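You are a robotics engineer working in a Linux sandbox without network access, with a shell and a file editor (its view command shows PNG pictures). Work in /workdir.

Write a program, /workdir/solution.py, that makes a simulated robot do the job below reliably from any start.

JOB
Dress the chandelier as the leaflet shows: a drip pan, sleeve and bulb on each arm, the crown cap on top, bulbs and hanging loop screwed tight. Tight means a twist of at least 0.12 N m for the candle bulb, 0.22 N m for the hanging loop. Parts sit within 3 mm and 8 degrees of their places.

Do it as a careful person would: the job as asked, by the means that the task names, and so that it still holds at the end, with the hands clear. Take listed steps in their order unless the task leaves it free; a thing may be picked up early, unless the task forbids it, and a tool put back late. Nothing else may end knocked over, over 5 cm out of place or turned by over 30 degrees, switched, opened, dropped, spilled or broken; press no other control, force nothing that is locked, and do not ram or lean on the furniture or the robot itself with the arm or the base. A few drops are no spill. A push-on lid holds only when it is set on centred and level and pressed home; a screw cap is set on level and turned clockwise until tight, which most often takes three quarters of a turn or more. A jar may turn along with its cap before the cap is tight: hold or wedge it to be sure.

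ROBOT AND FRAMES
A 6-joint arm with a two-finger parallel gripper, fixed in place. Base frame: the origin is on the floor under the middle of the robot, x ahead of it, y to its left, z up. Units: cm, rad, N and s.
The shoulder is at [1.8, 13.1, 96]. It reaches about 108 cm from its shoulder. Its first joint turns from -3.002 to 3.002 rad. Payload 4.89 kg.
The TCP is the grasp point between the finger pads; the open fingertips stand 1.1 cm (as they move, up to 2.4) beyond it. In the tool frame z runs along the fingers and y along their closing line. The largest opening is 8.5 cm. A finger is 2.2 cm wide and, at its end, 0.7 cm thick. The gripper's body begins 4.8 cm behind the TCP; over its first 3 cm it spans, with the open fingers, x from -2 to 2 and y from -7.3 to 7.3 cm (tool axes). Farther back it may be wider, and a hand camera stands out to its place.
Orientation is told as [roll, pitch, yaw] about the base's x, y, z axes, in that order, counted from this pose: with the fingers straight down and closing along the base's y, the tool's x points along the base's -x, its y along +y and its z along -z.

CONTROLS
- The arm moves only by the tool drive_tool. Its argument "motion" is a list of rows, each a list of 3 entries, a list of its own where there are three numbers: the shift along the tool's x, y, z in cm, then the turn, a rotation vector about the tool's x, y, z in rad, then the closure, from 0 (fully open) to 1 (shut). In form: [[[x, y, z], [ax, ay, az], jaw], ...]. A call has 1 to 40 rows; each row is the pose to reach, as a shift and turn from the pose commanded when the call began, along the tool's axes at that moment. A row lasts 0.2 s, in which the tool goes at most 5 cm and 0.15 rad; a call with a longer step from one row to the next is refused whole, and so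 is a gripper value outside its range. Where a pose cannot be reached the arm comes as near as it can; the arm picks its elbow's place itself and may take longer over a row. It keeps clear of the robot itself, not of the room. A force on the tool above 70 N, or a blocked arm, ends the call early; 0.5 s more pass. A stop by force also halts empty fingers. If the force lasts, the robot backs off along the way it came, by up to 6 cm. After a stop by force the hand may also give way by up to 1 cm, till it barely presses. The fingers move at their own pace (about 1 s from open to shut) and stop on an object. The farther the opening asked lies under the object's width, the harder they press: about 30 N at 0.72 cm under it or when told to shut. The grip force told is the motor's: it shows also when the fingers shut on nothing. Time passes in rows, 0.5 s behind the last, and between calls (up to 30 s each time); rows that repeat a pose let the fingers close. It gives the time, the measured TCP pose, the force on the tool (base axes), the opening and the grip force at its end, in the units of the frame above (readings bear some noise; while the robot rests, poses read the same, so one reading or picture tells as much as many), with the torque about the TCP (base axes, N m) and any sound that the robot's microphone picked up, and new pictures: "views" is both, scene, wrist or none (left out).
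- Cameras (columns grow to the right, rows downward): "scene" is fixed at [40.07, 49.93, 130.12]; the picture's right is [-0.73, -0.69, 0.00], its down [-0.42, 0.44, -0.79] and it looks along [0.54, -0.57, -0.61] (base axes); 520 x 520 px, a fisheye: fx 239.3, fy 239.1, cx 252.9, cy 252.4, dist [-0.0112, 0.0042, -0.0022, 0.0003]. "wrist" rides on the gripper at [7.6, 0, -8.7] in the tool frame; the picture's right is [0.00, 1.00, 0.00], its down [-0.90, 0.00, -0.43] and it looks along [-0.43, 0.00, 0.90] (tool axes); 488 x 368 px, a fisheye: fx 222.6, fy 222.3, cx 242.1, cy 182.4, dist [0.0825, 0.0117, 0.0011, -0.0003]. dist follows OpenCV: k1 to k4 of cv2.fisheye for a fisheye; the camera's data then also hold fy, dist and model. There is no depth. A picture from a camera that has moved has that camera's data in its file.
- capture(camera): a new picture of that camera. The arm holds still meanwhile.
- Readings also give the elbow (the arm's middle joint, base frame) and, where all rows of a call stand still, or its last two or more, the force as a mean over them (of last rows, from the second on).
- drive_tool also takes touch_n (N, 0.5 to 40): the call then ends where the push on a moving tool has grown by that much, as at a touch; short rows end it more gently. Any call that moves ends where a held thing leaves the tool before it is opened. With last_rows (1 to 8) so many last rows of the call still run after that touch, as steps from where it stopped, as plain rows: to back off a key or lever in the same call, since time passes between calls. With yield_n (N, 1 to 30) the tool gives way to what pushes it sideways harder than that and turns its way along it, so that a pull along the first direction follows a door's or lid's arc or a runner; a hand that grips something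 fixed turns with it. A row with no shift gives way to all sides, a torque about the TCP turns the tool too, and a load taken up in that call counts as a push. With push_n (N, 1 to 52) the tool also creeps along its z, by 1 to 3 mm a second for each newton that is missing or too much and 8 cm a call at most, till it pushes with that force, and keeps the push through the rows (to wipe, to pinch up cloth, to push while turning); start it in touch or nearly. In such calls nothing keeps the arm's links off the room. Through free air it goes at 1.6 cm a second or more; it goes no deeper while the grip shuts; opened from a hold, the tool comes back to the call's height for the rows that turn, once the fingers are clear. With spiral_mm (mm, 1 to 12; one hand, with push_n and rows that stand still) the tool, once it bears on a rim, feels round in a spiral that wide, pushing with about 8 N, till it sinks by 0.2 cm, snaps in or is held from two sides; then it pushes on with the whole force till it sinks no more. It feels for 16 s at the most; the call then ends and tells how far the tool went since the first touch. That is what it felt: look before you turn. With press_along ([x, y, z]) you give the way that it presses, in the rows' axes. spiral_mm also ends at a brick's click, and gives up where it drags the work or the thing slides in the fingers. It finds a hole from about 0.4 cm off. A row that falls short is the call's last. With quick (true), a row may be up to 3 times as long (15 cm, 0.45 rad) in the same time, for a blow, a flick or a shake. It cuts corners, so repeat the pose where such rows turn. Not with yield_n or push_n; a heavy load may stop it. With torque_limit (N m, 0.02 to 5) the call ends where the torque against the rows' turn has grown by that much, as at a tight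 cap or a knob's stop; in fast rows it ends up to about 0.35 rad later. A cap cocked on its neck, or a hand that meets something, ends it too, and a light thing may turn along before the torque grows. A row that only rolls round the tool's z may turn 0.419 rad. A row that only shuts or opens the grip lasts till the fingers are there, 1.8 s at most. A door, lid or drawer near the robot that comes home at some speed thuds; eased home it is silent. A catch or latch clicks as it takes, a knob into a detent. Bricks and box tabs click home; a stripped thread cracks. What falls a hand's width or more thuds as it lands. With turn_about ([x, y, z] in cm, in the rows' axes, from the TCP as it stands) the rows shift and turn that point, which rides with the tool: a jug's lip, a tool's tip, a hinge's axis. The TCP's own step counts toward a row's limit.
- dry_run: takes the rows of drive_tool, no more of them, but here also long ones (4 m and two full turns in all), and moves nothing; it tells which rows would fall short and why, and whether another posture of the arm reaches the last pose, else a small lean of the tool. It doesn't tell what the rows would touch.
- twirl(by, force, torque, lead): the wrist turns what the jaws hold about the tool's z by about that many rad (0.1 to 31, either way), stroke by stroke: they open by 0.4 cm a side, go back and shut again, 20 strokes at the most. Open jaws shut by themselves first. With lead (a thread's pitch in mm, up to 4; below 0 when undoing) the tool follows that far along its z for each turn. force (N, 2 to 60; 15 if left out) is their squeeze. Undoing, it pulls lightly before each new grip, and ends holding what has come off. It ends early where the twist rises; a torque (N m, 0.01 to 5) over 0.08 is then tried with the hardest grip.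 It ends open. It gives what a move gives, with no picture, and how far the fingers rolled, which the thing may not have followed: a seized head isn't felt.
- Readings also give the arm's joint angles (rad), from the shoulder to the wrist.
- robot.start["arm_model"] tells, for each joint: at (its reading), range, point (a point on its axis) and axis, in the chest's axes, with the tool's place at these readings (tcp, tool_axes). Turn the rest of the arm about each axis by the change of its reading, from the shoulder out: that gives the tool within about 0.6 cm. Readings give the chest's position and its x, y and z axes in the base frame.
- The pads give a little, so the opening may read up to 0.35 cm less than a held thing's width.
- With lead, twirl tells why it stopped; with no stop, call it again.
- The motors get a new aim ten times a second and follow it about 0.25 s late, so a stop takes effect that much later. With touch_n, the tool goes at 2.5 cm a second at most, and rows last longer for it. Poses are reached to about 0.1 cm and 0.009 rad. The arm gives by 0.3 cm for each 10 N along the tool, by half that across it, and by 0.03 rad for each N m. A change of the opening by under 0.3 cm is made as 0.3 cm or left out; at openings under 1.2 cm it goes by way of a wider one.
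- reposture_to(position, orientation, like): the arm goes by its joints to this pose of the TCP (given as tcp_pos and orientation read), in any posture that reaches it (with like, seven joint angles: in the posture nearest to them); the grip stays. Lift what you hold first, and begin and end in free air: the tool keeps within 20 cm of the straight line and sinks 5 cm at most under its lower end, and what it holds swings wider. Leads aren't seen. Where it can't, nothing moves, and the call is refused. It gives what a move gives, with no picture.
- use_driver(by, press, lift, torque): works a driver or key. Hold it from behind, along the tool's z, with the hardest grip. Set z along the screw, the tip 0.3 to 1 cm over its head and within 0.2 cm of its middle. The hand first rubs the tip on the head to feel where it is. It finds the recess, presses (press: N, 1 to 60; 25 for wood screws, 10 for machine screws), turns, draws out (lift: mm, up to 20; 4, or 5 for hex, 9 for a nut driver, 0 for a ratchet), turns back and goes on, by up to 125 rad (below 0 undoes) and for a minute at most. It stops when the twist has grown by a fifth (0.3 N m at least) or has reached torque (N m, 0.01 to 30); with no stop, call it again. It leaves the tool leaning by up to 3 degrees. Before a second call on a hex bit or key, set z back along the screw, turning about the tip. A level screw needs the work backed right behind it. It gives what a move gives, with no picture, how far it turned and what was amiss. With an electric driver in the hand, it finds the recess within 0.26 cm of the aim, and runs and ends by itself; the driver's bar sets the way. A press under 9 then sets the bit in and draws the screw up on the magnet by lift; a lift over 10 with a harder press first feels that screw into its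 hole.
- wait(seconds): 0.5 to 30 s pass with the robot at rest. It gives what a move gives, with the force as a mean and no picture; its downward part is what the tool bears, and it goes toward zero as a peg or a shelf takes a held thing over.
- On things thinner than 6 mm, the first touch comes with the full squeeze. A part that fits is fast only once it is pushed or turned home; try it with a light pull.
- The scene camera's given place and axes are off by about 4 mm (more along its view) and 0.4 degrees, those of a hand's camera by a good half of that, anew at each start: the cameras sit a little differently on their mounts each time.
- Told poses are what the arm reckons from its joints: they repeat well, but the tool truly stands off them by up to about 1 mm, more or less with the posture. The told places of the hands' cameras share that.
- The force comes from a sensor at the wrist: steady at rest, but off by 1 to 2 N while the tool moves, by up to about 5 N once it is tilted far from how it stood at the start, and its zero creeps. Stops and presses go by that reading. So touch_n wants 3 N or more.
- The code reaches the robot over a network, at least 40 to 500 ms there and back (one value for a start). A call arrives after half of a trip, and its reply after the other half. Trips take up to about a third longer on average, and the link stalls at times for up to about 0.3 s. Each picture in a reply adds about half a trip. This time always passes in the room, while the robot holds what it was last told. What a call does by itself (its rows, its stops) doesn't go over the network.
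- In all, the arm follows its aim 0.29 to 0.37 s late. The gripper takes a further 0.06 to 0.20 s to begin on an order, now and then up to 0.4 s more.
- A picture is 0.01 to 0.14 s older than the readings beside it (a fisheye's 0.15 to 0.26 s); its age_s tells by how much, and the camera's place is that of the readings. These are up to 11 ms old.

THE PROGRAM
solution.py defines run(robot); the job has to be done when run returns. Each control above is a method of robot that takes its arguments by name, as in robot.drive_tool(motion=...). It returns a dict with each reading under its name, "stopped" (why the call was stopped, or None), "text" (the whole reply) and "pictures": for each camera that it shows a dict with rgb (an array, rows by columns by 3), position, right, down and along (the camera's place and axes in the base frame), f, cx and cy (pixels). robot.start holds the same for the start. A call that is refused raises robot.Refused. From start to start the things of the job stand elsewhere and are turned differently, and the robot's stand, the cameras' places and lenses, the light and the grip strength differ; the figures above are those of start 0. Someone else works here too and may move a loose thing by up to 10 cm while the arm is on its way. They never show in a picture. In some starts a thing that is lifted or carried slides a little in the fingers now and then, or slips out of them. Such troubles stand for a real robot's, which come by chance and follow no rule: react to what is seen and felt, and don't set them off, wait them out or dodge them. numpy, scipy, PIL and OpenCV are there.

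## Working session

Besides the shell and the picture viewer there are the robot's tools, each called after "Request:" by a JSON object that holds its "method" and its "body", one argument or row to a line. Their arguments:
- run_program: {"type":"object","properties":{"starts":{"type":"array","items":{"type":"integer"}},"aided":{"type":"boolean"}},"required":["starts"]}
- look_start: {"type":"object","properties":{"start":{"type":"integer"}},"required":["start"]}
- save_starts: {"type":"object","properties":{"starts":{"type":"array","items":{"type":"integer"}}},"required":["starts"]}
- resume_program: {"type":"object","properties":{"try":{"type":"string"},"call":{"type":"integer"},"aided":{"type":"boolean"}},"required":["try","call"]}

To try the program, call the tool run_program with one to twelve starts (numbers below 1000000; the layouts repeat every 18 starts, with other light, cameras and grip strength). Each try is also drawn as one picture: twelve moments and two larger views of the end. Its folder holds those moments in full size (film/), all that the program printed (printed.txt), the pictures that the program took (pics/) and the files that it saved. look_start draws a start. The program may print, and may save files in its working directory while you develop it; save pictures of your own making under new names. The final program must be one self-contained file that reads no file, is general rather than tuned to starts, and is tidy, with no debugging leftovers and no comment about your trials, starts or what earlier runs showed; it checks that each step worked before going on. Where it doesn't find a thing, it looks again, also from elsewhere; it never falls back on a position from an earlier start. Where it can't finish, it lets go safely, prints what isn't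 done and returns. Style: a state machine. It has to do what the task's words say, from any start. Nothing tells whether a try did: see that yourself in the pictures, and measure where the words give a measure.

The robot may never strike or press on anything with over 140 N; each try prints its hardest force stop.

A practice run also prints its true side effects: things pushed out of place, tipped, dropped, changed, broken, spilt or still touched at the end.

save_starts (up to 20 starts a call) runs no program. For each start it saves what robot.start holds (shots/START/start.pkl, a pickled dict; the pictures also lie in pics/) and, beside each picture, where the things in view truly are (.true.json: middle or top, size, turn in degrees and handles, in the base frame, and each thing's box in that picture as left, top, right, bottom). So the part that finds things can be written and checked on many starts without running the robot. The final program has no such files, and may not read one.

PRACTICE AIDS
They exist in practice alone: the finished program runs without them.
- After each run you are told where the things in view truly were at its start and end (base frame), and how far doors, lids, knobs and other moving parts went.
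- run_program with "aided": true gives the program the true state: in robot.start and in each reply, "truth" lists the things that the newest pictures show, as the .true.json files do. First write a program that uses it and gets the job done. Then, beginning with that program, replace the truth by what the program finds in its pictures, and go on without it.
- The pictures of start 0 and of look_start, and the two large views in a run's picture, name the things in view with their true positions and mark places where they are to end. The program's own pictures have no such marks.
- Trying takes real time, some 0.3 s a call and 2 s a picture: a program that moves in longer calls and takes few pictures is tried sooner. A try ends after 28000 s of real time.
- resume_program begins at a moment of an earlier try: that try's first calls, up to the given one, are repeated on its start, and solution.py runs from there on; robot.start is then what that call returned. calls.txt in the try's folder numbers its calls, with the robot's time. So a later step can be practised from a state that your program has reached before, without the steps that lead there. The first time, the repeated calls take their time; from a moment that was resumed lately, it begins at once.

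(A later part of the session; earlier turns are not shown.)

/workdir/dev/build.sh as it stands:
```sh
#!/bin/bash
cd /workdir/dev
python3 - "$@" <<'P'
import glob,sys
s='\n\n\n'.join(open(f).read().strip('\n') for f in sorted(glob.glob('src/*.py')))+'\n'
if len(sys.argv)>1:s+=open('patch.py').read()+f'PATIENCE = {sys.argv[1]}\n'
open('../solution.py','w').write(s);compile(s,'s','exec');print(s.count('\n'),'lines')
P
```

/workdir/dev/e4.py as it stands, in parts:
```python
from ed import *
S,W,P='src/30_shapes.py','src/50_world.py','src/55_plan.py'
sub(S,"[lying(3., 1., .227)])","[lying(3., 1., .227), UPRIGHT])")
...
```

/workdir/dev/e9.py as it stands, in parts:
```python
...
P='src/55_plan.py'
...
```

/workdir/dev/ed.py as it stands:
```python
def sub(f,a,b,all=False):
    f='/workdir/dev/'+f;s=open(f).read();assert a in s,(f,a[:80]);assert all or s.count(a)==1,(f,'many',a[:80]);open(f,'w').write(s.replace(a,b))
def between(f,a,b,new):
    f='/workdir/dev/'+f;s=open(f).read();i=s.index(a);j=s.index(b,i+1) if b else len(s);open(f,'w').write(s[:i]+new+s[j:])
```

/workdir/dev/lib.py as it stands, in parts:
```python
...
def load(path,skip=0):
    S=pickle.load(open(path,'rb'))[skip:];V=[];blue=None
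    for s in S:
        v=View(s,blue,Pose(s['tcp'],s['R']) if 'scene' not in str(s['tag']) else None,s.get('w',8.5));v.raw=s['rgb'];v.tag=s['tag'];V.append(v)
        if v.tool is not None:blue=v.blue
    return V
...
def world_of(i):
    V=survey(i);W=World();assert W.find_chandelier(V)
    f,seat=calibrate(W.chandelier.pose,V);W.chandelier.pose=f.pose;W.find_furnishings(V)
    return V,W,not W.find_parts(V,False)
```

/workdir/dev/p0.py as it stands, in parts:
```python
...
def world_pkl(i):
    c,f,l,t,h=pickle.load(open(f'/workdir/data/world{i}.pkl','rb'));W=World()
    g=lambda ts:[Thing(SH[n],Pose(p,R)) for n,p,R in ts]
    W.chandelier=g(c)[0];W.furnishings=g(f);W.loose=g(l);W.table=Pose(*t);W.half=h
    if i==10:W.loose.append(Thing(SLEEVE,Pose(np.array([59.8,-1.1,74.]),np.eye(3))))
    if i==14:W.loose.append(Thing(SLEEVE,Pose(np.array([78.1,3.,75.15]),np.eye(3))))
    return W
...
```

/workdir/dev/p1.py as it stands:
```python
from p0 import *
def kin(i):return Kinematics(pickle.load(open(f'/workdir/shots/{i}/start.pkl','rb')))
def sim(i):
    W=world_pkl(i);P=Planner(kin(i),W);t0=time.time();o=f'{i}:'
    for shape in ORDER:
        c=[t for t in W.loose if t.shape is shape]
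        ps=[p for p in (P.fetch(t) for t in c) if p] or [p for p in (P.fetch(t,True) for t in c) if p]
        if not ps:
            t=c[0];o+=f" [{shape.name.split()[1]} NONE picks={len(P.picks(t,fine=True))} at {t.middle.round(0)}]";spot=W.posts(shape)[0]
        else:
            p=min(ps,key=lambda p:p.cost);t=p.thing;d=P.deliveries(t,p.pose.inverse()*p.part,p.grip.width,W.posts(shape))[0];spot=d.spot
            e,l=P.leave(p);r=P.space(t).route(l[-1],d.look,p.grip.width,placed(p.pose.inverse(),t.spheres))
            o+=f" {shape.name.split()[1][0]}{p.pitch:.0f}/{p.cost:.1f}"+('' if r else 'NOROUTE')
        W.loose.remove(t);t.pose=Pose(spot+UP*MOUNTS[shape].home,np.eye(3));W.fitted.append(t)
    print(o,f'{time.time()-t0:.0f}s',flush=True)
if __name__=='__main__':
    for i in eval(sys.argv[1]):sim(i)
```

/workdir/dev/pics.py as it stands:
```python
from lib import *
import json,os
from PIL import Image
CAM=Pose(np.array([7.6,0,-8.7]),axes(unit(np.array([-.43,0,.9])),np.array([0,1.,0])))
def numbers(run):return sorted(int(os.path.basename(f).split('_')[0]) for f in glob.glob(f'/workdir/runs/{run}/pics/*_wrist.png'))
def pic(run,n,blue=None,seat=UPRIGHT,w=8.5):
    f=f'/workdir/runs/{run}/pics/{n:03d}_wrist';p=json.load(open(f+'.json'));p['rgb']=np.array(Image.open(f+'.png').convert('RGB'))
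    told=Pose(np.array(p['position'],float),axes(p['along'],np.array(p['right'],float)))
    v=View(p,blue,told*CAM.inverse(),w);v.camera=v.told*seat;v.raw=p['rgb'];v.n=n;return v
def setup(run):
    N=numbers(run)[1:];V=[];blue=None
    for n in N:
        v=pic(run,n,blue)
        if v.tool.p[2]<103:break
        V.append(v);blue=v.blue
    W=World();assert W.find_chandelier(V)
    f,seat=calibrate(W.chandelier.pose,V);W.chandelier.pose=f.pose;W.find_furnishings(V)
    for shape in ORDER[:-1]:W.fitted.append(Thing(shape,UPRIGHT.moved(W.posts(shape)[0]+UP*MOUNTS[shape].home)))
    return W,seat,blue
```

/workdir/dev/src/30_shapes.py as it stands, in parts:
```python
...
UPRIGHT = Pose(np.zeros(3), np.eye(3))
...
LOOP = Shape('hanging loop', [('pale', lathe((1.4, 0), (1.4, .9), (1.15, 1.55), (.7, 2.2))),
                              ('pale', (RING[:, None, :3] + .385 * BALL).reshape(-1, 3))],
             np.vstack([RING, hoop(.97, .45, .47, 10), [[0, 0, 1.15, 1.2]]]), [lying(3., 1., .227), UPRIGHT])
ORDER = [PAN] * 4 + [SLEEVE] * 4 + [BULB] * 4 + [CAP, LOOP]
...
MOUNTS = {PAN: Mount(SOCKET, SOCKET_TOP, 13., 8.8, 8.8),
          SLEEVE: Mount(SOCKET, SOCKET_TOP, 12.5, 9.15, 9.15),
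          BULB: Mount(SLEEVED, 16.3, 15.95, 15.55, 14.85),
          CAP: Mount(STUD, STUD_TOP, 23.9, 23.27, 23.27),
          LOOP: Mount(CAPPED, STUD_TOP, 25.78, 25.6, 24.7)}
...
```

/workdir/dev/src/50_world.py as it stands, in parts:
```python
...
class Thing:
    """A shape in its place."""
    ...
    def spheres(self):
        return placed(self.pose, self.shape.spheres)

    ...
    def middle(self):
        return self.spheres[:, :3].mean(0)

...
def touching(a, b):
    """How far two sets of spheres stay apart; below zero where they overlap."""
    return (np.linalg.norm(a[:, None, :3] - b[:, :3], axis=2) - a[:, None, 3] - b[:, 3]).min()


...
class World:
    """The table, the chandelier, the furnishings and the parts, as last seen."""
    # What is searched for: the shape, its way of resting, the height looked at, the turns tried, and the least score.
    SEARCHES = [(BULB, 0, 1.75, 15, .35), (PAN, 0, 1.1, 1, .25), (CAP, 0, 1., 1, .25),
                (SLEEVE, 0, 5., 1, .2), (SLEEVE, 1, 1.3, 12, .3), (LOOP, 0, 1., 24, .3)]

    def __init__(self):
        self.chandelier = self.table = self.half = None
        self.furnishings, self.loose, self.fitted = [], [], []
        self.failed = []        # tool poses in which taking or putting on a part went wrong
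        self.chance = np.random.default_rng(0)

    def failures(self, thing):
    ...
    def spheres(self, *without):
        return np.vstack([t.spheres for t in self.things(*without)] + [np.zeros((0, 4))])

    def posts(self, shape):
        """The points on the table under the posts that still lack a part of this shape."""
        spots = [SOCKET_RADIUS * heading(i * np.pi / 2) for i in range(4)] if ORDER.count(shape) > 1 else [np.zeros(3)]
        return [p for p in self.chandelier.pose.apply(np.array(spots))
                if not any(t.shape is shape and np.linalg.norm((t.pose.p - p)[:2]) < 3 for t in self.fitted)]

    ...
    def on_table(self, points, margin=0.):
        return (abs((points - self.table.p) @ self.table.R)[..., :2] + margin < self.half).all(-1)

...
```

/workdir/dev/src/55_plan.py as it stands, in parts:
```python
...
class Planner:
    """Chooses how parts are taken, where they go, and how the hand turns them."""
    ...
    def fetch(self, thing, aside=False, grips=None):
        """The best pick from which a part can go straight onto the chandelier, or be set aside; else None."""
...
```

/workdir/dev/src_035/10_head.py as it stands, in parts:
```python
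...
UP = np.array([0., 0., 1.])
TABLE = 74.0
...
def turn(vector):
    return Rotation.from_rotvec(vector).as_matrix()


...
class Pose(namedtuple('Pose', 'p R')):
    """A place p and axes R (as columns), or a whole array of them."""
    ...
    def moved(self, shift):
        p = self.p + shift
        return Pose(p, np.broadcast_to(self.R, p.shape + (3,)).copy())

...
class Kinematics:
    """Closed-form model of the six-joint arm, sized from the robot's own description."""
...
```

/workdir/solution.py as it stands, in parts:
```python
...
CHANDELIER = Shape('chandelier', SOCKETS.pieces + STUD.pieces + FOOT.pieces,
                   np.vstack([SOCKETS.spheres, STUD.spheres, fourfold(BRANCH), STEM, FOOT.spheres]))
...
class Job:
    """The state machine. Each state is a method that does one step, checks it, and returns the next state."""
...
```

```bash
cd /workdir/dev && python3 - <<'E'
from ed import *
sub('src/50_world.py',"(LOOP, 0, 1., 24, .3)]","(LOOP, 0, 1., 24, .3), (LOOP, 1, 2.6, 16, .35)]")
E
cat p0.py par.sh; nproc; ls ../data | head -50; cat > q7.py <<'E'
from lib import *
i=int(sys.argv[1]);seen=[]
m=World.measure
def spy(shape,pose,*a,**k):
    f=m(shape,pose,*a,**k)
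    if shape is LOOP:seen.append((f.pose.R[2,2]>.9,f.match,f.seen,f.pose.p))
    return f
World.measure=staticmethod(spy)
t=time.process_time();V,W,missing=world_of(i)
L=[t for t in W.loose if t.shape is LOOP]
st=max([s for s in seen if s[0]],key=lambda s:s[1])
print(i,'missing',missing,'n',len(W.loose),'loop',[(t.middle.round(1),round(float(t.pose.R[2,2]),2)) for t in L],f'lying best {max(s[1] for s in seen if not s[0]):.2f} standing best {st[1]:.2f} seen {st[2]:.1f}',st[3].round(1),f'cpu {time.process_time()-t:.0f}')
E
seq 0 17 | OMP_NUM_THREADS=1 xargs -P 6 -n 1 python3 q7.py 2>&1 | sort -n
```

```text
from lib import *
SH={s.name:s for s in (PAN,SLEEVE,BULB,CAP,LOOP,CHANDELIER,BLOCK,BOARD,LEAFLET)}
def world_pkl(i):
    c,f,l,t,h=pickle.load(open(f'/workdir/data/world{i}.pkl','rb'));W=World()
    g=lambda ts:[Thing(SH[n],Pose(p,R)) for n,p,R in ts]
    W.chandelier=g(c)[0];W.furnishings=g(f);W.loose=g(l);W.table=Pose(*t);W.half=h
    if i==10:W.loose.append(Thing(SLEEVE,Pose(np.array([59.8,-1.1,74.]),np.eye(3))))
    if i==14:W.loose.append(Thing(SLEEVE,Pose(np.array([78.1,3.,75.15]),np.eye(3))))
    return W
def top(W,k=4.4,extra=None):
    im=np.full((int(80*k),int(128*k),3),255,np.uint8);T=W.table.inverse()
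    f=lambda p:(int((p[0]+64)*k*16),int((40-p[1])*k*16))
    cv2.rectangle(im,f((-60,-35)),f((60,35)),(220,190,160),-1,8,4)
    col={PAN:(40,90,140),SLEEVE:(0,160,0),BULB:(255,255,255),CAP:(0,0,255),LOOP:(255,0,255),CHANDELIER:(0,0,0),BLOCK:(100,170,210),BOARD:(130,200,240),LEAFLET:(180,180,180)}
    for t in W.furnishings+W.loose+W.fitted+[W.chandelier]:
        for s in placed(T,t.spheres):cv2.circle(im,f(s),int(s[3]*k*16),col[t.shape],-1,cv2.LINE_AA,4)
    for r in (60,80,90):cv2.circle(im,f(T.apply(np.array([6,0,74.]))),int(r*k*16),(0,200,255),1,cv2.LINE_AA,4)
    return im
if __name__=='__main__':
    mont([top(world_pkl(i)) for i in range(18)],'m.png',3,1)
#!/bin/bash
export OMP_NUM_THREADS=1 OPENBLAS_NUM_THREADS=1
timeout 560 python3 $1 "${2:-range(0,18,2)}" > o1.txt 2>&1 & timeout 560 python3 $1 "${3:-range(1,18,2)}" > o2.txt 2>&1; wait; cat o1.txt o2.txt
2
fail103.pkl
fail109.pkl
fail112.pkl
fail124.pkl
fail14.pkl
fail163.pkl
fail165.pkl
fail170.pkl
fail175.pkl
fail182.pkl
fail227.pkl
fail32.pkl
fail50.pkl
fail7.pkl
seats.pkl
survey0.pkl
survey1.pkl
survey10.pkl
survey11.pkl
survey12.pkl
survey13.pkl
survey14.pkl
survey15.pkl
survey16.pkl
survey17.pkl
survey2.pkl
survey3.pkl
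survey4.pkl
survey5.pkl
survey6.pkl
survey7.pkl
survey8.pkl
survey9.pkl
world0.pkl
world1.pkl
world10.pkl
world11.pkl
world12.pkl
world13.pkl
world14.pkl
world15.pkl
world16.pkl
world17.pkl
world2.pkl
world3.pkl
world4.pkl
world5.pkl
world6.pkl
world7.pkl
world8.pkl
0 missing False n 14 loop [(array([ 73.4, -39.2,  75. ]), -0.23)] lying best 0.96 standing best 0.63 seen 6.7 [79.4 46.2 74. ] cpu 8
1 missing False n 14 loop [(array([ 49.4, -40.2,  75. ]), -0.23)] lying best 0.92 standing best 0.62 seen 6.3 [88.4 -4.1 74. ] cpu 9
2 missing False n 14 loop [(array([ 52.6, -57.5,  75. ]), -0.23)] lying best 0.95 standing best 0.60 seen 5.6 [93.4 12.2 74. ] cpu 9
3 missing False n 14 loop [(array([90.6,  6.1, 75. ]), -0.23)] lying best 0.95 standing best 0.57 seen 5.3 [54.8 68.2 74. ] cpu 7
4 missing False n 14 loop [(array([ 54.5, -42.4,  75. ]), -0.23)] lying best 0.88 standing best 0.57 seen 7.1 [78.4 -5.9 74. ] cpu 9
5 missing False n 14 loop [(array([ 81.5, -28.6,  75. ]), -0.23)] lying best 0.92 standing best 0.54 seen 9.1 [70.7 14.2 74. ] cpu 8
6 missing False n 14 loop [(array([ 69.5, -62.6,  75. ]), -0.23)] lying best 0.92 standing best 0.58 seen 5.0 [80.4 -9.  74. ] cpu 7
7 missing False n 14 loop [(array([ 45.9, -81.4,  75. ]), -0.23)] lying best 0.89 standing best 0.58 seen 6.0 [ 74.3 -11.   74. ] cpu 8
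8 missing False n 14 loop [(array([ 67.2, -31.8,  75. ]), -0.23)] lying best 0.92 standing best 0.57 seen 6.4 [ 84.8 -26.   74. ] cpu 8
9 missing False n 14 loop [(array([75.4, 54.2, 75. ]), -0.23)] lying best 0.94 standing best 0.55 seen 6.4 [15.1 75.9 74. ] cpu 9
10 missing True n 13 loop [(array([ 44.2, -48.8,  75. ]), -0.23)] lying best 0.91 standing best 0.58 seen 4.0 [71.3 -8.1 74. ] cpu 8
11 missing False n 14 loop [(array([ 80.9, -39.1,  75. ]), -0.23)] lying best 0.96 standing best 0.55 seen 4.0 [43.1 17.1 74. ] cpu 8
12 missing False n 14 loop [(array([ 25.1, -40.5,  75. ]), -0.23)] lying best 0.88 standing best 0.68 seen 1.8 [ 72.4 -65.1  74. ] cpu 7
13 missing False n 14 loop [(array([90.5, -5.4, 75. ]), -0.23)] lying best 0.93 standing best 0.56 seen 6.1 [82.1 11.7 74. ] cpu 7
14 missing True n 13 loop [(array([ 85.7, -54.6,  75. ]), -0.23)] lying best 0.94 standing best 0.62 seen 5.1 [96.  -5.9 74. ] cpu 5
15 missing False n 14 loop [(array([ 48.1, -56.4,  75. ]), -0.23)] lying best 0.90 standing best 0.56 seen 6.7 [ 49.8 -32.1  74. ] cpu 7
16 missing False n 14 loop [(array([ 63.8, -66.1,  75. ]), -0.23)] lying best 0.95 standing best 0.55 seen 9.1 [ 75.9 -26.1  74. ] cpu 8
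17 missing False n 14 loop [(array([ 10.5, -60.3,  75. ]), -0.23)] lying best 0.91 standing best 0.60 seen 6.3 [ 48.8 -55.1  74. ] cpu 9
```

```bash
cd /workdir/dev && cat p4.py; cat > q8.py <<'E'
from p0 import *
rng=np.random.default_rng(1)
for i in eval(sys.argv[1]):
    K=Kinematics(pickle.load(open(f'/workdir/shots/{i}/start.pkl','rb')))
    W=world_pkl(i);loop=[t for t in W.loose if t.shape is LOOP][0];home=loop.middle
    W.loose=[]
    for shape in ORDER[:-1]:W.fitted.append(Thing(shape,UPRIGHT.moved(W.posts(shape)[0]+UP*MOUNTS[shape].home)))
    out=[]
    while len(out)<6:
        base=home if len(out)<3 else W.chandelier.pose.p
        p=base*(1,1,0)+UP*TABLE+np.append(rng.normal(0,4 if len(out)<3 else 12,2),0)
        t=Thing(LOOP,Pose(p,turn(UP*rng.uniform(0,6.3))))
        W.loose=[]
        if touching(t.spheres,W.spheres())<0 or not W.on_table(p,2):continue
        W.loose=[t];P=Planner(K,W);t0=time.process_time()
        pick=P.fetch(t);how='fit'
        if not pick:pick=P.fetch(t,True);how='aside'
        r=np.linalg.norm((p-W.chandelier.pose.p)[:2])
        out.append(f'r{r:.0f} '+(f'{how} c{pick.cost:.1f} p{pick.pitch:.0f}' if pick else 'NONE')+f' {time.process_time()-t0:.0f}s')
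    print(i,*out,sep=' | ',flush=True)
E
./par.sh q8.py | sort -n
```

```text
from p1 import *
for i in eval(sys.argv[1]):
    W=world_pkl(i);P=Planner(kin(i),W);t0=time.time();o=f'{i}:'
    for t in sorted(W.loose,key=lambda t:ORDER.index(t.shape)):
        O=P.outlook(t);p=O.fetch(t);n=t.shape.name.split()[1][0]
        if p:o+=f" {n}{p.pitch:.0f}/{p.cost:.1f}";continue
        f=lambda p:f"{p.grip.frame.p[2]},{p.pitch:.0f}/{p.cost:.1f}" if p else 'NONE'
        o+=f" [{n}{t.middle[:2].round()} now {f(P.fetch(t,True))} later {f(O.fetch(t,True))}]"
    print(o,f'{time.time()-t0:.0f}s',flush=True)
0 | r41 fit c1.2 p10 0s | r41 fit c1.2 p10 0s | r42 fit c1.2 p10 0s | r9 fit c2.4 p15 1s | r10 fit c2.2 p19 1s | r16 fit c2.1 p7 1s
1 | r11 fit c2.0 p28 1s | r17 fit c2.2 p31 1s | r15 fit c2.1 p30 1s | r10 fit c2.6 p27 1s | r16 fit c2.3 p32 1s | r40 fit c1.2 p10 0s
2 | r50 fit c1.2 p10 0s | r39 fit c1.2 p10 0s | r32 fit c1.2 p10 0s | r25 fit c1.2 p10 0s | r10 fit c2.3 p26 1s | r9 aside c5.6 p5 4s
3 | r25 fit c1.2 p10 0s | r21 fit c1.2 p16 1s | r21 fit c2.2 p10 0s | r8 fit c3.8 p8 1s | r11 fit c2.0 p25 1s | r12 NONE 4s
4 | r14 fit c3.0 p36 1s | r11 fit c1.1 p16 1s | r10 fit c2.7 p32 1s | r18 fit c3.0 p0 0s | r20 fit c2.1 p-10 0s | r10 fit c2.1 p29 1s
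5 | r31 fit c1.2 p10 0s | r29 fit c1.2 p10 0s | r32 fit c1.2 p10 0s | r20 fit c2.1 p19 1s | r10 fit c2.1 p28 1s | r11 aside c3.6 p35 5s
6 | r10 NONE 3s | r14 aside c9.7 p12 4s | r12 NONE 3s | r12 aside c7.6 p33 4s | r27 fit c1.2 p10 0s | r18 fit c1.8 p25 0s
7 | r46 fit c1.2 p10 0s | r40 fit c1.2 p10 0s | r42 fit c1.2 p10 0s | r12 NONE 4s | r27 fit c1.7 p10 0s | r18 fit c1.8 p25 0s
8 | r12 fit c2.4 p30 1s | r12 fit c2.7 p36 1s | r11 fit c2.2 p31 1s | r10 fit c2.3 p25 1s | r12 fit c1.1 p15 1s | r8 fit c3.1 p34 1s
9 | r26 fit c1.2 p17 0s | r28 fit c1.6 p21 0s | r21 NONE 2s | r10 NONE 4s | r20 NONE 2s | r19 fit c1.2 p10 0s
10 | r17 fit c1.3 p17 1s | r16 fit c1.2 p10 0s | r13 fit c1.1 p15 1s | r17 fit c1.7 p10 0s | r17 fit c2.5 p10 0s | r24 NONE 2s
11 | r31 fit c1.2 p10 0s | r33 fit c1.2 p10 0s | r33 fit c1.2 p10 0s | r11 fit c1.2 p10 0s | r22 fit c2.4 p10 0s | r17 fit c3.0 p42 1s
12 | r44 fit c1.2 p10 0s | r36 fit c1.2 p10 0s | r33 fit c1.2 p10 0s | r20 fit c2.0 p0 0s | r16 fit c2.0 p27 1s | r17 fit c1.4 p20 1s
13 | r23 NONE 1s | r15 NONE 2s | r17 NONE 3s | r16 fit c1.8 p24 1s | r17 NONE 3s | r36 fit c1.2 p10 0s
14 | r38 fit c1.4 p10 0s | r35 fit c1.2 p10 0s | r31 fit c1.5 p17 1s | r9 aside c5.1 p38 4s | r15 fit c2.9 p-10 0s | r10 NONE 4s
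15 | r16 fit c2.4 p34 0s | r16 fit c2.6 p-10 0s | r15 fit c4.0 p44 1s | r9 aside c4.6 p39 2s | r15 fit c2.9 p-10 0s | r10 NONE 3s
16 | r32 fit c1.2 p10 0s | r35 fit c1.2 p10 0s | r29 fit c1.2 p10 0s | r25 fit c1.2 p10 0s | r19 fit c1.2 p10 0s | r19 fit c1.7 p24 1s
17 | r47 fit c1.2 p10 0s | r44 fit c1.2 p10 0s | r42 fit c1.2 p10 0s | r25 fit c1.2 p10 0s | r19 fit c1.2 p10 0s | r19 fit c1.8 p24 1s
```

```bash
cd /workdir/dev && cat > q4.py <<'E'
from pics import *
W,seat,blue=setup(sys.argv[1])
open('patch4.py','w').write(f'''
_init = Job.__init__
def init(self, robot):
    _init(self, robot); W = self.world
    W.chandelier = Thing(CHANDELIER, Pose(np.array({W.chandelier.pose.p.tolist()}), np.array({W.chandelier.pose.R.tolist()})))
    self.seat = Pose(np.array({seat.p.tolist()}), np.array({seat.R.tolist()}))
    for shape in ORDER[:-1]:
        t = Thing(shape, UPRIGHT.moved(W.posts(shape)[0] + UP * MOUNTS[shape].home)); t.slack = False; W.fitted.append(t)
    robot.start = dict(robot.start); robot.start.setdefault('pictures', {{}})
Job.__init__ = init
''')
print(W.chandelier.pose.p,seat.p)
E
python3 q4.py 035_start112 && ./build.sh 6 && cat patch4.py >> ../solution.py
```

```text
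[ 61.342 -32.998  74.002] [0.057 0.014 0.232]
1849 lines
```

Request:
{"method": "resume_program", "body": {
  "try": "035_start112",
  "call": 625,
  "aided": true
}}

```text
start 112: the program ran to its end; ended at 2803 s after 153 calls; force stops 0; side effects: none; picture: runs/036_start112/film.png
truly, at the start (base frame, cm): drip pan middle [90.7, -14.5, 74.8], turned -131.0 degrees; candle sleeve middle [69.9, -37.8, 77.5], turned -82.0 degrees; drip pan middle [87.0, 5.7, 74.8], turned 175.0 degrees; candle sleeve middle [78.2, -6.1, 77.5], turned 166.0 degrees; drip pan middle [50.5, -25.5, 74.8], turned 61.0 degrees; candle sleeve middle [63.6, -1.9, 77.5], turned -62.0 degrees; drip pan middle [24.9, -60.5, 74.8], turned -14.0 degrees; candle sleeve middle [65.9, -21.1, 77.5], turned 122.0 degrees; crown cap middle [60.2, -61.6, 74.7], turned -130.0 degrees; candle bulb middle [36.5, -27.4, 75.7], turned 73.0 degrees; candle bulb middle [39.7, -58.6, 75.7], turned -112.0 degrees; candle bulb middle [45.5, -18.2, 75.7], turned -121.0 degrees; candle bulb middle [42.2, -36.7, 75.7], turned -13.0 degrees; hanging loop middle [54.5, -42.5, 75.0], turned -138.0 degrees
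truly, at the end (base frame, cm): candle sleeve middle [61.2, -18.9, 86.7], turned 85.0 degrees; drip pan middle [47.2, -32.9, 83.6], turned 172.0 degrees; candle sleeve middle [75.2, -33.0, 86.7], turned -45.0 degrees; drip pan middle [61.2, -46.9, 83.6], turned 62.0 degrees; candle sleeve middle [61.1, -46.9, 86.7], turned 112.0 degrees; drip pan middle [75.2, -32.9, 83.6], turned -15.0 degrees; candle sleeve middle [47.2, -32.8, 86.7], turned -42.0 degrees; crown cap middle [61.2, -32.9, 98.0], turned 35.0 degrees; candle bulb middle [61.2, -18.9, 93.7], turned 124.0 degrees; candle bulb middle [75.2, -32.9, 93.7], turned -102.0 degrees; candle bulb middle [61.2, -46.9, 93.7], turned -95.0 degrees; candle bulb middle [47.2, -32.9, 93.7], turned -84.0 degrees; hanging loop middle [61.2, -32.9, 101.7], turned 170.0 degrees; bulb block middle [42.8, -47.7, 75.3], turned -135.0 degrees
```

```bash
cd /workdir/dev && grep -v '^== stroke' ../runs/036_start112/log.txt | awk '/== approach/{f=1} f' | cut -c1-215 | head -60; grep 'TIGHT\|MISHAP' ../runs/036_start112/log.txt; tail -14 ../runs/036_start112/log.txt | grep -v '^   #' | cut -c1-200
```

```text
== approach call 28 clock 2281.0 hanging loop fitted 13 
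   pick aside=False cost 1.2 h 0.7 w 2.6 pitch 10 open 4.4 at [ 33.62 -65.59  77.03]
   #29 n3 [ 47.86 -62.09 108.93] e [-0.08  0.09 -0.07] [-2 -7  0] F [0.1 1.  0.5] T [-0.13  0.05 -0.01] w 4.36 0.0 
   #30 n37 [ 33.2  -66.88  82.8 ] e [-0.12 -0.    0.1 ] [ 1  5 -4] F [-0.6  0.6  0.6] T [-0.06 -0.02 -0.02] w 4.36 0.0 
   near pic14 hanging loop match 0.92 seen 1.00 at [ 33.58 -65.46  77.  ] moved [-0.04  0.12 -0.  ] [ 0.  -0.  -0.5] T[33.5, -65.5, 77.0] 77.0 0 d=[-0.08 -0.04  0.  ]
   #32 n19 touch_ [ 33.46 -65.71  76.81] e [-0.05  0.03  0.02] [ 0 -4  2] F [-0.3  0.7  0.6] T [-0.09 -0.01 -0.01] w 4.36 0.0 
== grip call 32 clock 2301.2 hanging loop fitted 13 
   near pic15 hanging loop match 0.77 seen 0.78 at [ 33.62 -65.4   77.  ] moved [ 0.04  0.06 -0.  ] [ 0.   0.  -0.1] T[33.5, -65.5, 77.0] 77.0 0 d=[-0.12 -0.1   0.  ]
   #34 n2 touch_ [ 33.59 -65.65  76.8 ] e [0.04 0.03 0.01] [ 2  7 -4] F [-0.5  0.9  1. ] T [-0.13 -0.02 -0.03] w 4.36 0.1 
   #35 n3 [ 33.58 -65.65  76.81] e [0.03 0.03 0.02] [ 2  5 -4] F [-0.6  0.9  1. ] T [-0.12 -0.05 -0.03] w 2.59 18.0 
   #36 n14 touch_ [ 33.57 -65.67  82.84] e [ 0.02  0.01 -0.05] [ 2  5 -4] F [-0.3  1.1 -0.3] T [-0.14  0.01 -0.04] w 2.59 18.0 
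== carry call 36 clock 2309.4 hanging loop fitted 13 
   #37 n34 [ 51.62 -48.24  96.45] e [-0.02  0.04  0.02] [-1 -3  1] F [-0.5  0.7 -0.3] T [-0.11 -0.04 -0.01] w 2.59 18.0 
   #38 n25 [ 58.14 -32.35 105.29] e [-0.    0.07 -0.04] [-2 -2  3] F [-0.5  0.6 -0.5] T [-0.07 -0.06  0.  ] w 2.59 17.9 
== align call 38 clock 2323.4 hanging loop fitted 13 
   hand pic16 hanging loop match 0.77 seen 0.54 at [ 57.88 -32.38 105.46] moved [-0.03 -0.07 -0.02] [ 0.1  0.2 -0.2] T[57.9, -32.4, 105.5] 171.0 0 d=[ 0.02 -0.02  0.04]
   #40 n4 [ 61.48 -33.01 103.75] e [-0.05 -0.01 -0.  ] [0 2 0] F [-0.5  1.1 -0.2] T [-0.16 -0.06  0.03] w 2.59 17.6 
== insert call 40 clock 2326.3 hanging loop fitted 13 
   #41 n4 touch_ [ 61.57 -33.01 103.14] e [ 0.04 -0.01 -0.01] [-1 -5 -1] F [-0.3  0.4 -0.1] T [-0.05 -0.03  0.01] w 2.59 17.5 
   #42 n12 touch_ [ 61.57 -33.01 102.99] e [ 0.04 -0.01  1.06] [-1 -5 -1] F [-0.1  0.5  0.8] T [-0.11 -0.02  0.02] w 2.59 18.4 row 6: the force on the tool changed by as much as
   #43 n3 push_n spiral [ 61.37 -32.89 102.33] e [-0.19  0.12 -0.66] [7 0 1] F [-0.2  1.3  0.8] T [-0.13 -0.05  0.03] w 2.59 18.3 row 3: it sank and bears again, or is held from tw
   #44 n3 [ 61.37 -32.89 102.33] e [0. 0. 0.] [0 0 0] F [-0.2  1.2  0.6] T [-0.14 -0.01  0.03] w 4.25 0.0 
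   #45 n16 touch_ [ 62.51 -33.09 109.19] e [-0.01  0.04 -0.04] [0 0 0] F [-0.2  0.9 -0.1] T [-0.11  0.02  0.01] w 4.25 0.0 
== check call 45 clock 2342.2 hanging loop fitted 14 
   post pic17 hanging loop match 0.79 seen 1.00 at [ 61.32 -33.01 102.78] moved [-0.03  0.01  0.18] [ 0.5  0.1 -2.5] T[61.2, -32.9, 102.6] 172.0 0 d=[-0.12  0.11 -0.18]
== embrace call 46 clock 2342.2 hanging loop fitted 14 
   #47 n3 [ 62.51 -33.1  109.2 ] e [-0.01  0.03 -0.03] [0 0 0] F [-0.3  0.7  0. ] T [-0.1   0.   -0.01] w 5.51 0.0 
   #48 n34 [ 62.   -33.14 109.59] e [ 0.02 -0.04  0.07] [-1 -1  3] F [-0.3  0.8  0.3] T [-0.1  -0.01 -0.01] w 5.51 0.0 
   #49 n34 [ 61.38 -33.   109.89] e [0.02 0.   0.03] [-3  2 -2] F [-0.1  0.8  0.7] T [-0.11  0.   -0.01] w 5.51 0.0 
   #50 n2 [ 61.36 -32.99 109.89] e [0.02 0.01 0.02] [-4 -3  3] F [-0.5  0.8  0.9] T [-0.1  -0.04  0.01] w 5.51 0.1 
   #51 n16 touch_ [ 61.36 -33.03 104.89] e [ 0.02 -0.03  0.02] [ 6  2 -7] F [-0.4  0.8  0.9] T [-0.1   0.    0.01] w 5.51 0.1 
   #52 n21 [ 61.35 -33.01 104.87] e [ 0.01 -0.01  0.  ] [ 3  0 -2] F [-0.3  0.8  0.8] T [-0.12 -0.01 -0.01] w 5.51 0.0 
   #54 n21 [ 61.37 -33.   104.88] e [ 0.03 -0.    0.01] [-1  5 -2] F [-0.1  0.9  0.9] T [-0.11  0.01  0.  ] w 5.51 0.0 
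   post pic19 hanging loop match 0.78 seen 2.00 at [ 61.23 -32.94 102.62] moved [-0.11  0.08  0.02] [0.4 0.  1.4] T[61.2, -32.9, 102.6] 172.0 0 d=[-0.03  0.04 -0.02]
   #56 n30 [ 61.18 -32.91 104.89] e [-0.05  0.01  0.02] [ 4 -1  2] F [-0.4  0.7  1.1] T [-0.09 -0.01 -0.02] w 5.51 0.1 
   #57 n1 [ 61.18 -32.91 104.89] e [-0.05  0.01  0.02] [ 4 -1  2] F [-0.5  0.8  0.9] T [-0.11 -0.03 -0.03] w 5.51 0.0 
   #58 n3 [ 61.18 -32.85 104.89] e [-0.05  0.07  0.02] [ 4 -1  3] F [-0.2  3.4  0.9] T [-0.11 -0.02 -0.03] w 0.76 22.7 
   #59 n38 torque [ 61.22 -32.82 104.85] e [-0.01  0.1   0.02] [ 1 -5 -1] F [0.6 4.3 1.2] T [-0.15 -0.03  0.  ] w 0.76 22.5 
   #60 n38 torque [ 61.25 -32.85 104.81] e [0.02 0.05 0.02] [ 1 -3 -3] F [3.9 3.1 1.1] T [-0.13  0.05  0.03] w 0.76 22.7 
   #61 n9 torque [ 61.25 -32.86 104.8 ] e [-0.01  0.04  0.02] [ 1 -4  3] F [0.6 4.1 1. ] T [-0.14  0.02  0.03] w 0.76 22.4 
   #62 n3 [ 61.23 -32.91 104.78] e [-0.03 -0.01 -0.  ] [ 2 -5 -3] F [-0.5  0.9  0.7] T [-0.13 -0.02  0.01] w 5.51 0.0 
   #63 n34 [ 61.27 -32.87 104.76] e [ 0.01  0.03 -0.02] [2 1 1] F [-0.6  0.8  0.8] T [-0.1  -0.05 -0.03] w 5.51 0.1 
   #64 n5 [ 61.27 -32.87 104.75] e [ 0.01  0.03 -0.03] [1 2 2] F [-0.5  0.7  1.2] T [-0.08 -0.03 -0.01] w 5.51 0.0 
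   #65 n1 [ 61.27 -32.87 104.76] e [ 0.01  0.03 -0.02] [1 2 2] F [-0.5  0.7  1. ] T [-0.09 -0.04  0.  ] w 5.51 0.1 
   #66 n3 [ 61.27 -32.87 104.76] e [ 0.01  0.03 -0.02] [1 2 2] F [-0.5  0.8  1. ] T [-0.11 -0.03 -0.01] w 0.76 22.6 
   #67 n38 torque [ 61.2  -32.89 104.74] e [-0.06  0.01 -0.01] [ 0 -3  2] F [-0.1  1.   0.9] T [-0.14  0.04  0.  ] w 0.76 23.2 
   #68 n36 torque [ 61.2  -32.84 104.68] e [-0.06  0.06 -0.03] [ 1 -3  3] F [-3.9  4.8  1.3] T [-0.13 -0.06  0.03] w 0.76 23.0 
   #69 n3 [ 61.2  -32.84 104.68] e [-0.06  0.06 -0.03] [-1 -2  3] F [-0.7  0.7  0.9] T [-0.09 -0.07 -0.01] w 5.47 0.1 
   #70 n34 [ 61.19 -32.91 104.69] e [-0.07 -0.01 -0.02] [ 1 -2  1] F [-0.2  0.9  1. ] T [-0.12  0.02 -0.02] w 5.47 0.1 
   #71 n5 [ 61.19 -32.9  104.69] e [-0.07  0.   -0.02] [ 1 -1  2] F [-0.3  0.8  0.8] T [-0.1  -0.01 -0.02] w 5.47 0.0 
   #72 n1 [ 61.19 -32.9  104.69] e [-0.07  0.   -0.02] [ 1 -1  2] F [-0.4  0.8  1. ] T [-0.1  -0.01 -0.02] w 5.47 0.0 
   #73 n3 [ 61.21 -32.87 104.69] e [-0.05  0.03 -0.02] [ 1 -1  2] F [0.7 2.4 1.1] T [-0.07 -0.02 -0.02] w 0.76 23.1 
   #74 n38 torque [ 61.23 -32.87 104.65] e [-0.03  0.03 -0.02] [ 0 -4  5] F [1.  4.3 0.9] T [-0.14  0.    0.02] w 0.76 23.3 
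   #75 n36 torque [ 61.21 -32.87 104.63] e [-0.05  0.02 -0.  ] [ 2 -4 -4] F [0.4 3.7 1.1] T [-0.1  -0.01  0.03] w 0.76 22.6 
   #76 n3 [ 61.2  -32.88 104.63] e [-0.06  0.01 -0.  ] [ 2 -4 -4] F [-0.4  0.8  1. ] T [-0.1  -0.03  0.  ] w 5.54 0.0 
   #77 n34 [ 61.21 -32.91 104.6 ] e [-0.05 -0.02 -0.03] [ 5 -1  2] F [-0.5  0.7  1.2] T [-0.09 -0.02 -0.03] w 5.54 0.1 
   #78 n5 [ 61.21 -32.9  104.62] e [-0.05 -0.01 -0.01] [ 3  1 -5] F [-0.4  0.7  1.1] T [-0.07 -0.02 -0.01] w 5.54 0.1 
   #79 n1 [ 61.21 -32.9  104.62] e [-0.05 -0.01 -0.01] [ 4  2 -6] F [-0.3  0.7  0.9] T [-0.07  0.01 -0.01] w 5.54 0.1 
   #80 n3 [ 61.22 -32.88 104.62] e [-0.04  0.01 -0.01] [ 5  2 -1] F [0.2 1.8 1. ] T [-0.07 -0.03 -0.01] w 0.76 22.9 
   #81 n38 torque [ 61.19 -32.88 104.58] e [-0.07  0.01 -0.02] [ 3 -6  2] F [-0.7  0.7  1.2] T [-0.08 -0.06  0.  ] w 0.76 22.9 
   TIGHT turns 6.01
   TIGHT turns 6.01
== check call 149 clock 2786.3 hanging loop fitted 14 
   post pic20 hanging loop match 0.88 seen 1.00 at [ 61.2  -32.98 101.63] moved [-0.09 -0.09 -0.07] [0.  0.9 3.6] T[61.2, -32.9, 101.7] 170.0 0 d=[0.   0.08 0.07]
== choose call 150 clock 2786.3 hanging loop fitted 14 
== finish call 150 clock 2786.3  fitted 14 
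```

```bash
cd /workdir/dev && ./build.sh && python3 lint.py; md5sum ../solution.py; grep -c "development\|pickle\|open(\|truth" ../solution.py; diff solution_035.py ../solution.py; cp -r src src_037; cp ../solution.py solution_037.py
```

```text
1778 lines
undefined set()
long []
b15a31a820cbcde175f3e49fb3378e2d  ../solution.py
0
299c299
<              np.vstack([RING, hoop(.97, .45, .47, 10), [[0, 0, 1.15, 1.2]]]), [lying(3., 1., .227)])
---
>              np.vstack([RING, hoop(.97, .45, .47, 10), [[0, 0, 1.15, 1.2]]]), [lying(3., 1., .227), UPRIGHT])
350a351,352
> # A loop that stands on its nut is taken from above, with its ring between the fingers.
> STRADDLES = [Grip(station(.7), 2.6, 15, 0, 45, True)]
629a632,640
>     def symmetric(self):
>         """It looks the same from all sides."""
>         return abs(self.pose.R[2, 2]) > .9 and self.shape is not LOOP
> 
>     @property
>     def grips(self):
>         return STRADDLES if self.shape is LOOP and self.pose.R[2, 2] > .9 else GRIPS[self.shape]
> 
>     @property
658c669
<                 (SLEEVE, 0, 5., 1, .2), (SLEEVE, 1, 1.3, 12, .3), (LOOP, 0, 1., 24, .3)]
---
>                 (SLEEVE, 0, 5., 1, .2), (SLEEVE, 1, 1.3, 12, .3), (LOOP, 0, 1., 24, .3), (LOOP, 1, 2.6, 16, .35)]
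753c764
<         spread = (1, 1, rise, lean, lean, 1 if abs(pose.R[2, 2]) < .9 else 1e-4)
---
>         spread = (1, 1, rise, lean, lean, 1e-4 if thing.symmetric else 1)
779c790
<         others, yaws = self.spheres(thing), (-.35, 0, .35) if abs(thing.pose.R[2, 2]) < .9 else (0,)
---
>         others, yaws = self.spheres(thing), (0,) if thing.symmetric else (-.35, 0, .35)
1095c1106
<         space, table, grip, found = self.space(thing), self.world.table, GRIPS[thing.shape][0], []
---
>         space, table, grip, found = self.space(thing), self.world.table, thing.grips[0], []
1130c1141
<         grips = grips or [grip for grip in GRIPS[thing.shape] if grip.firm or aside]
---
>         grips = grips or [grip for grip in thing.grips if grip.firm or aside]
1177c1188
<             if any(pick.cost < 4.5 for pick in Planner(self.kinematics, world).picks(moved, GRIPS[thing.shape], 0)):
---
>             if any(pick.cost < 4.5 for pick in Planner(self.kinematics, world).picks(moved, thing.grips, 0)):
```

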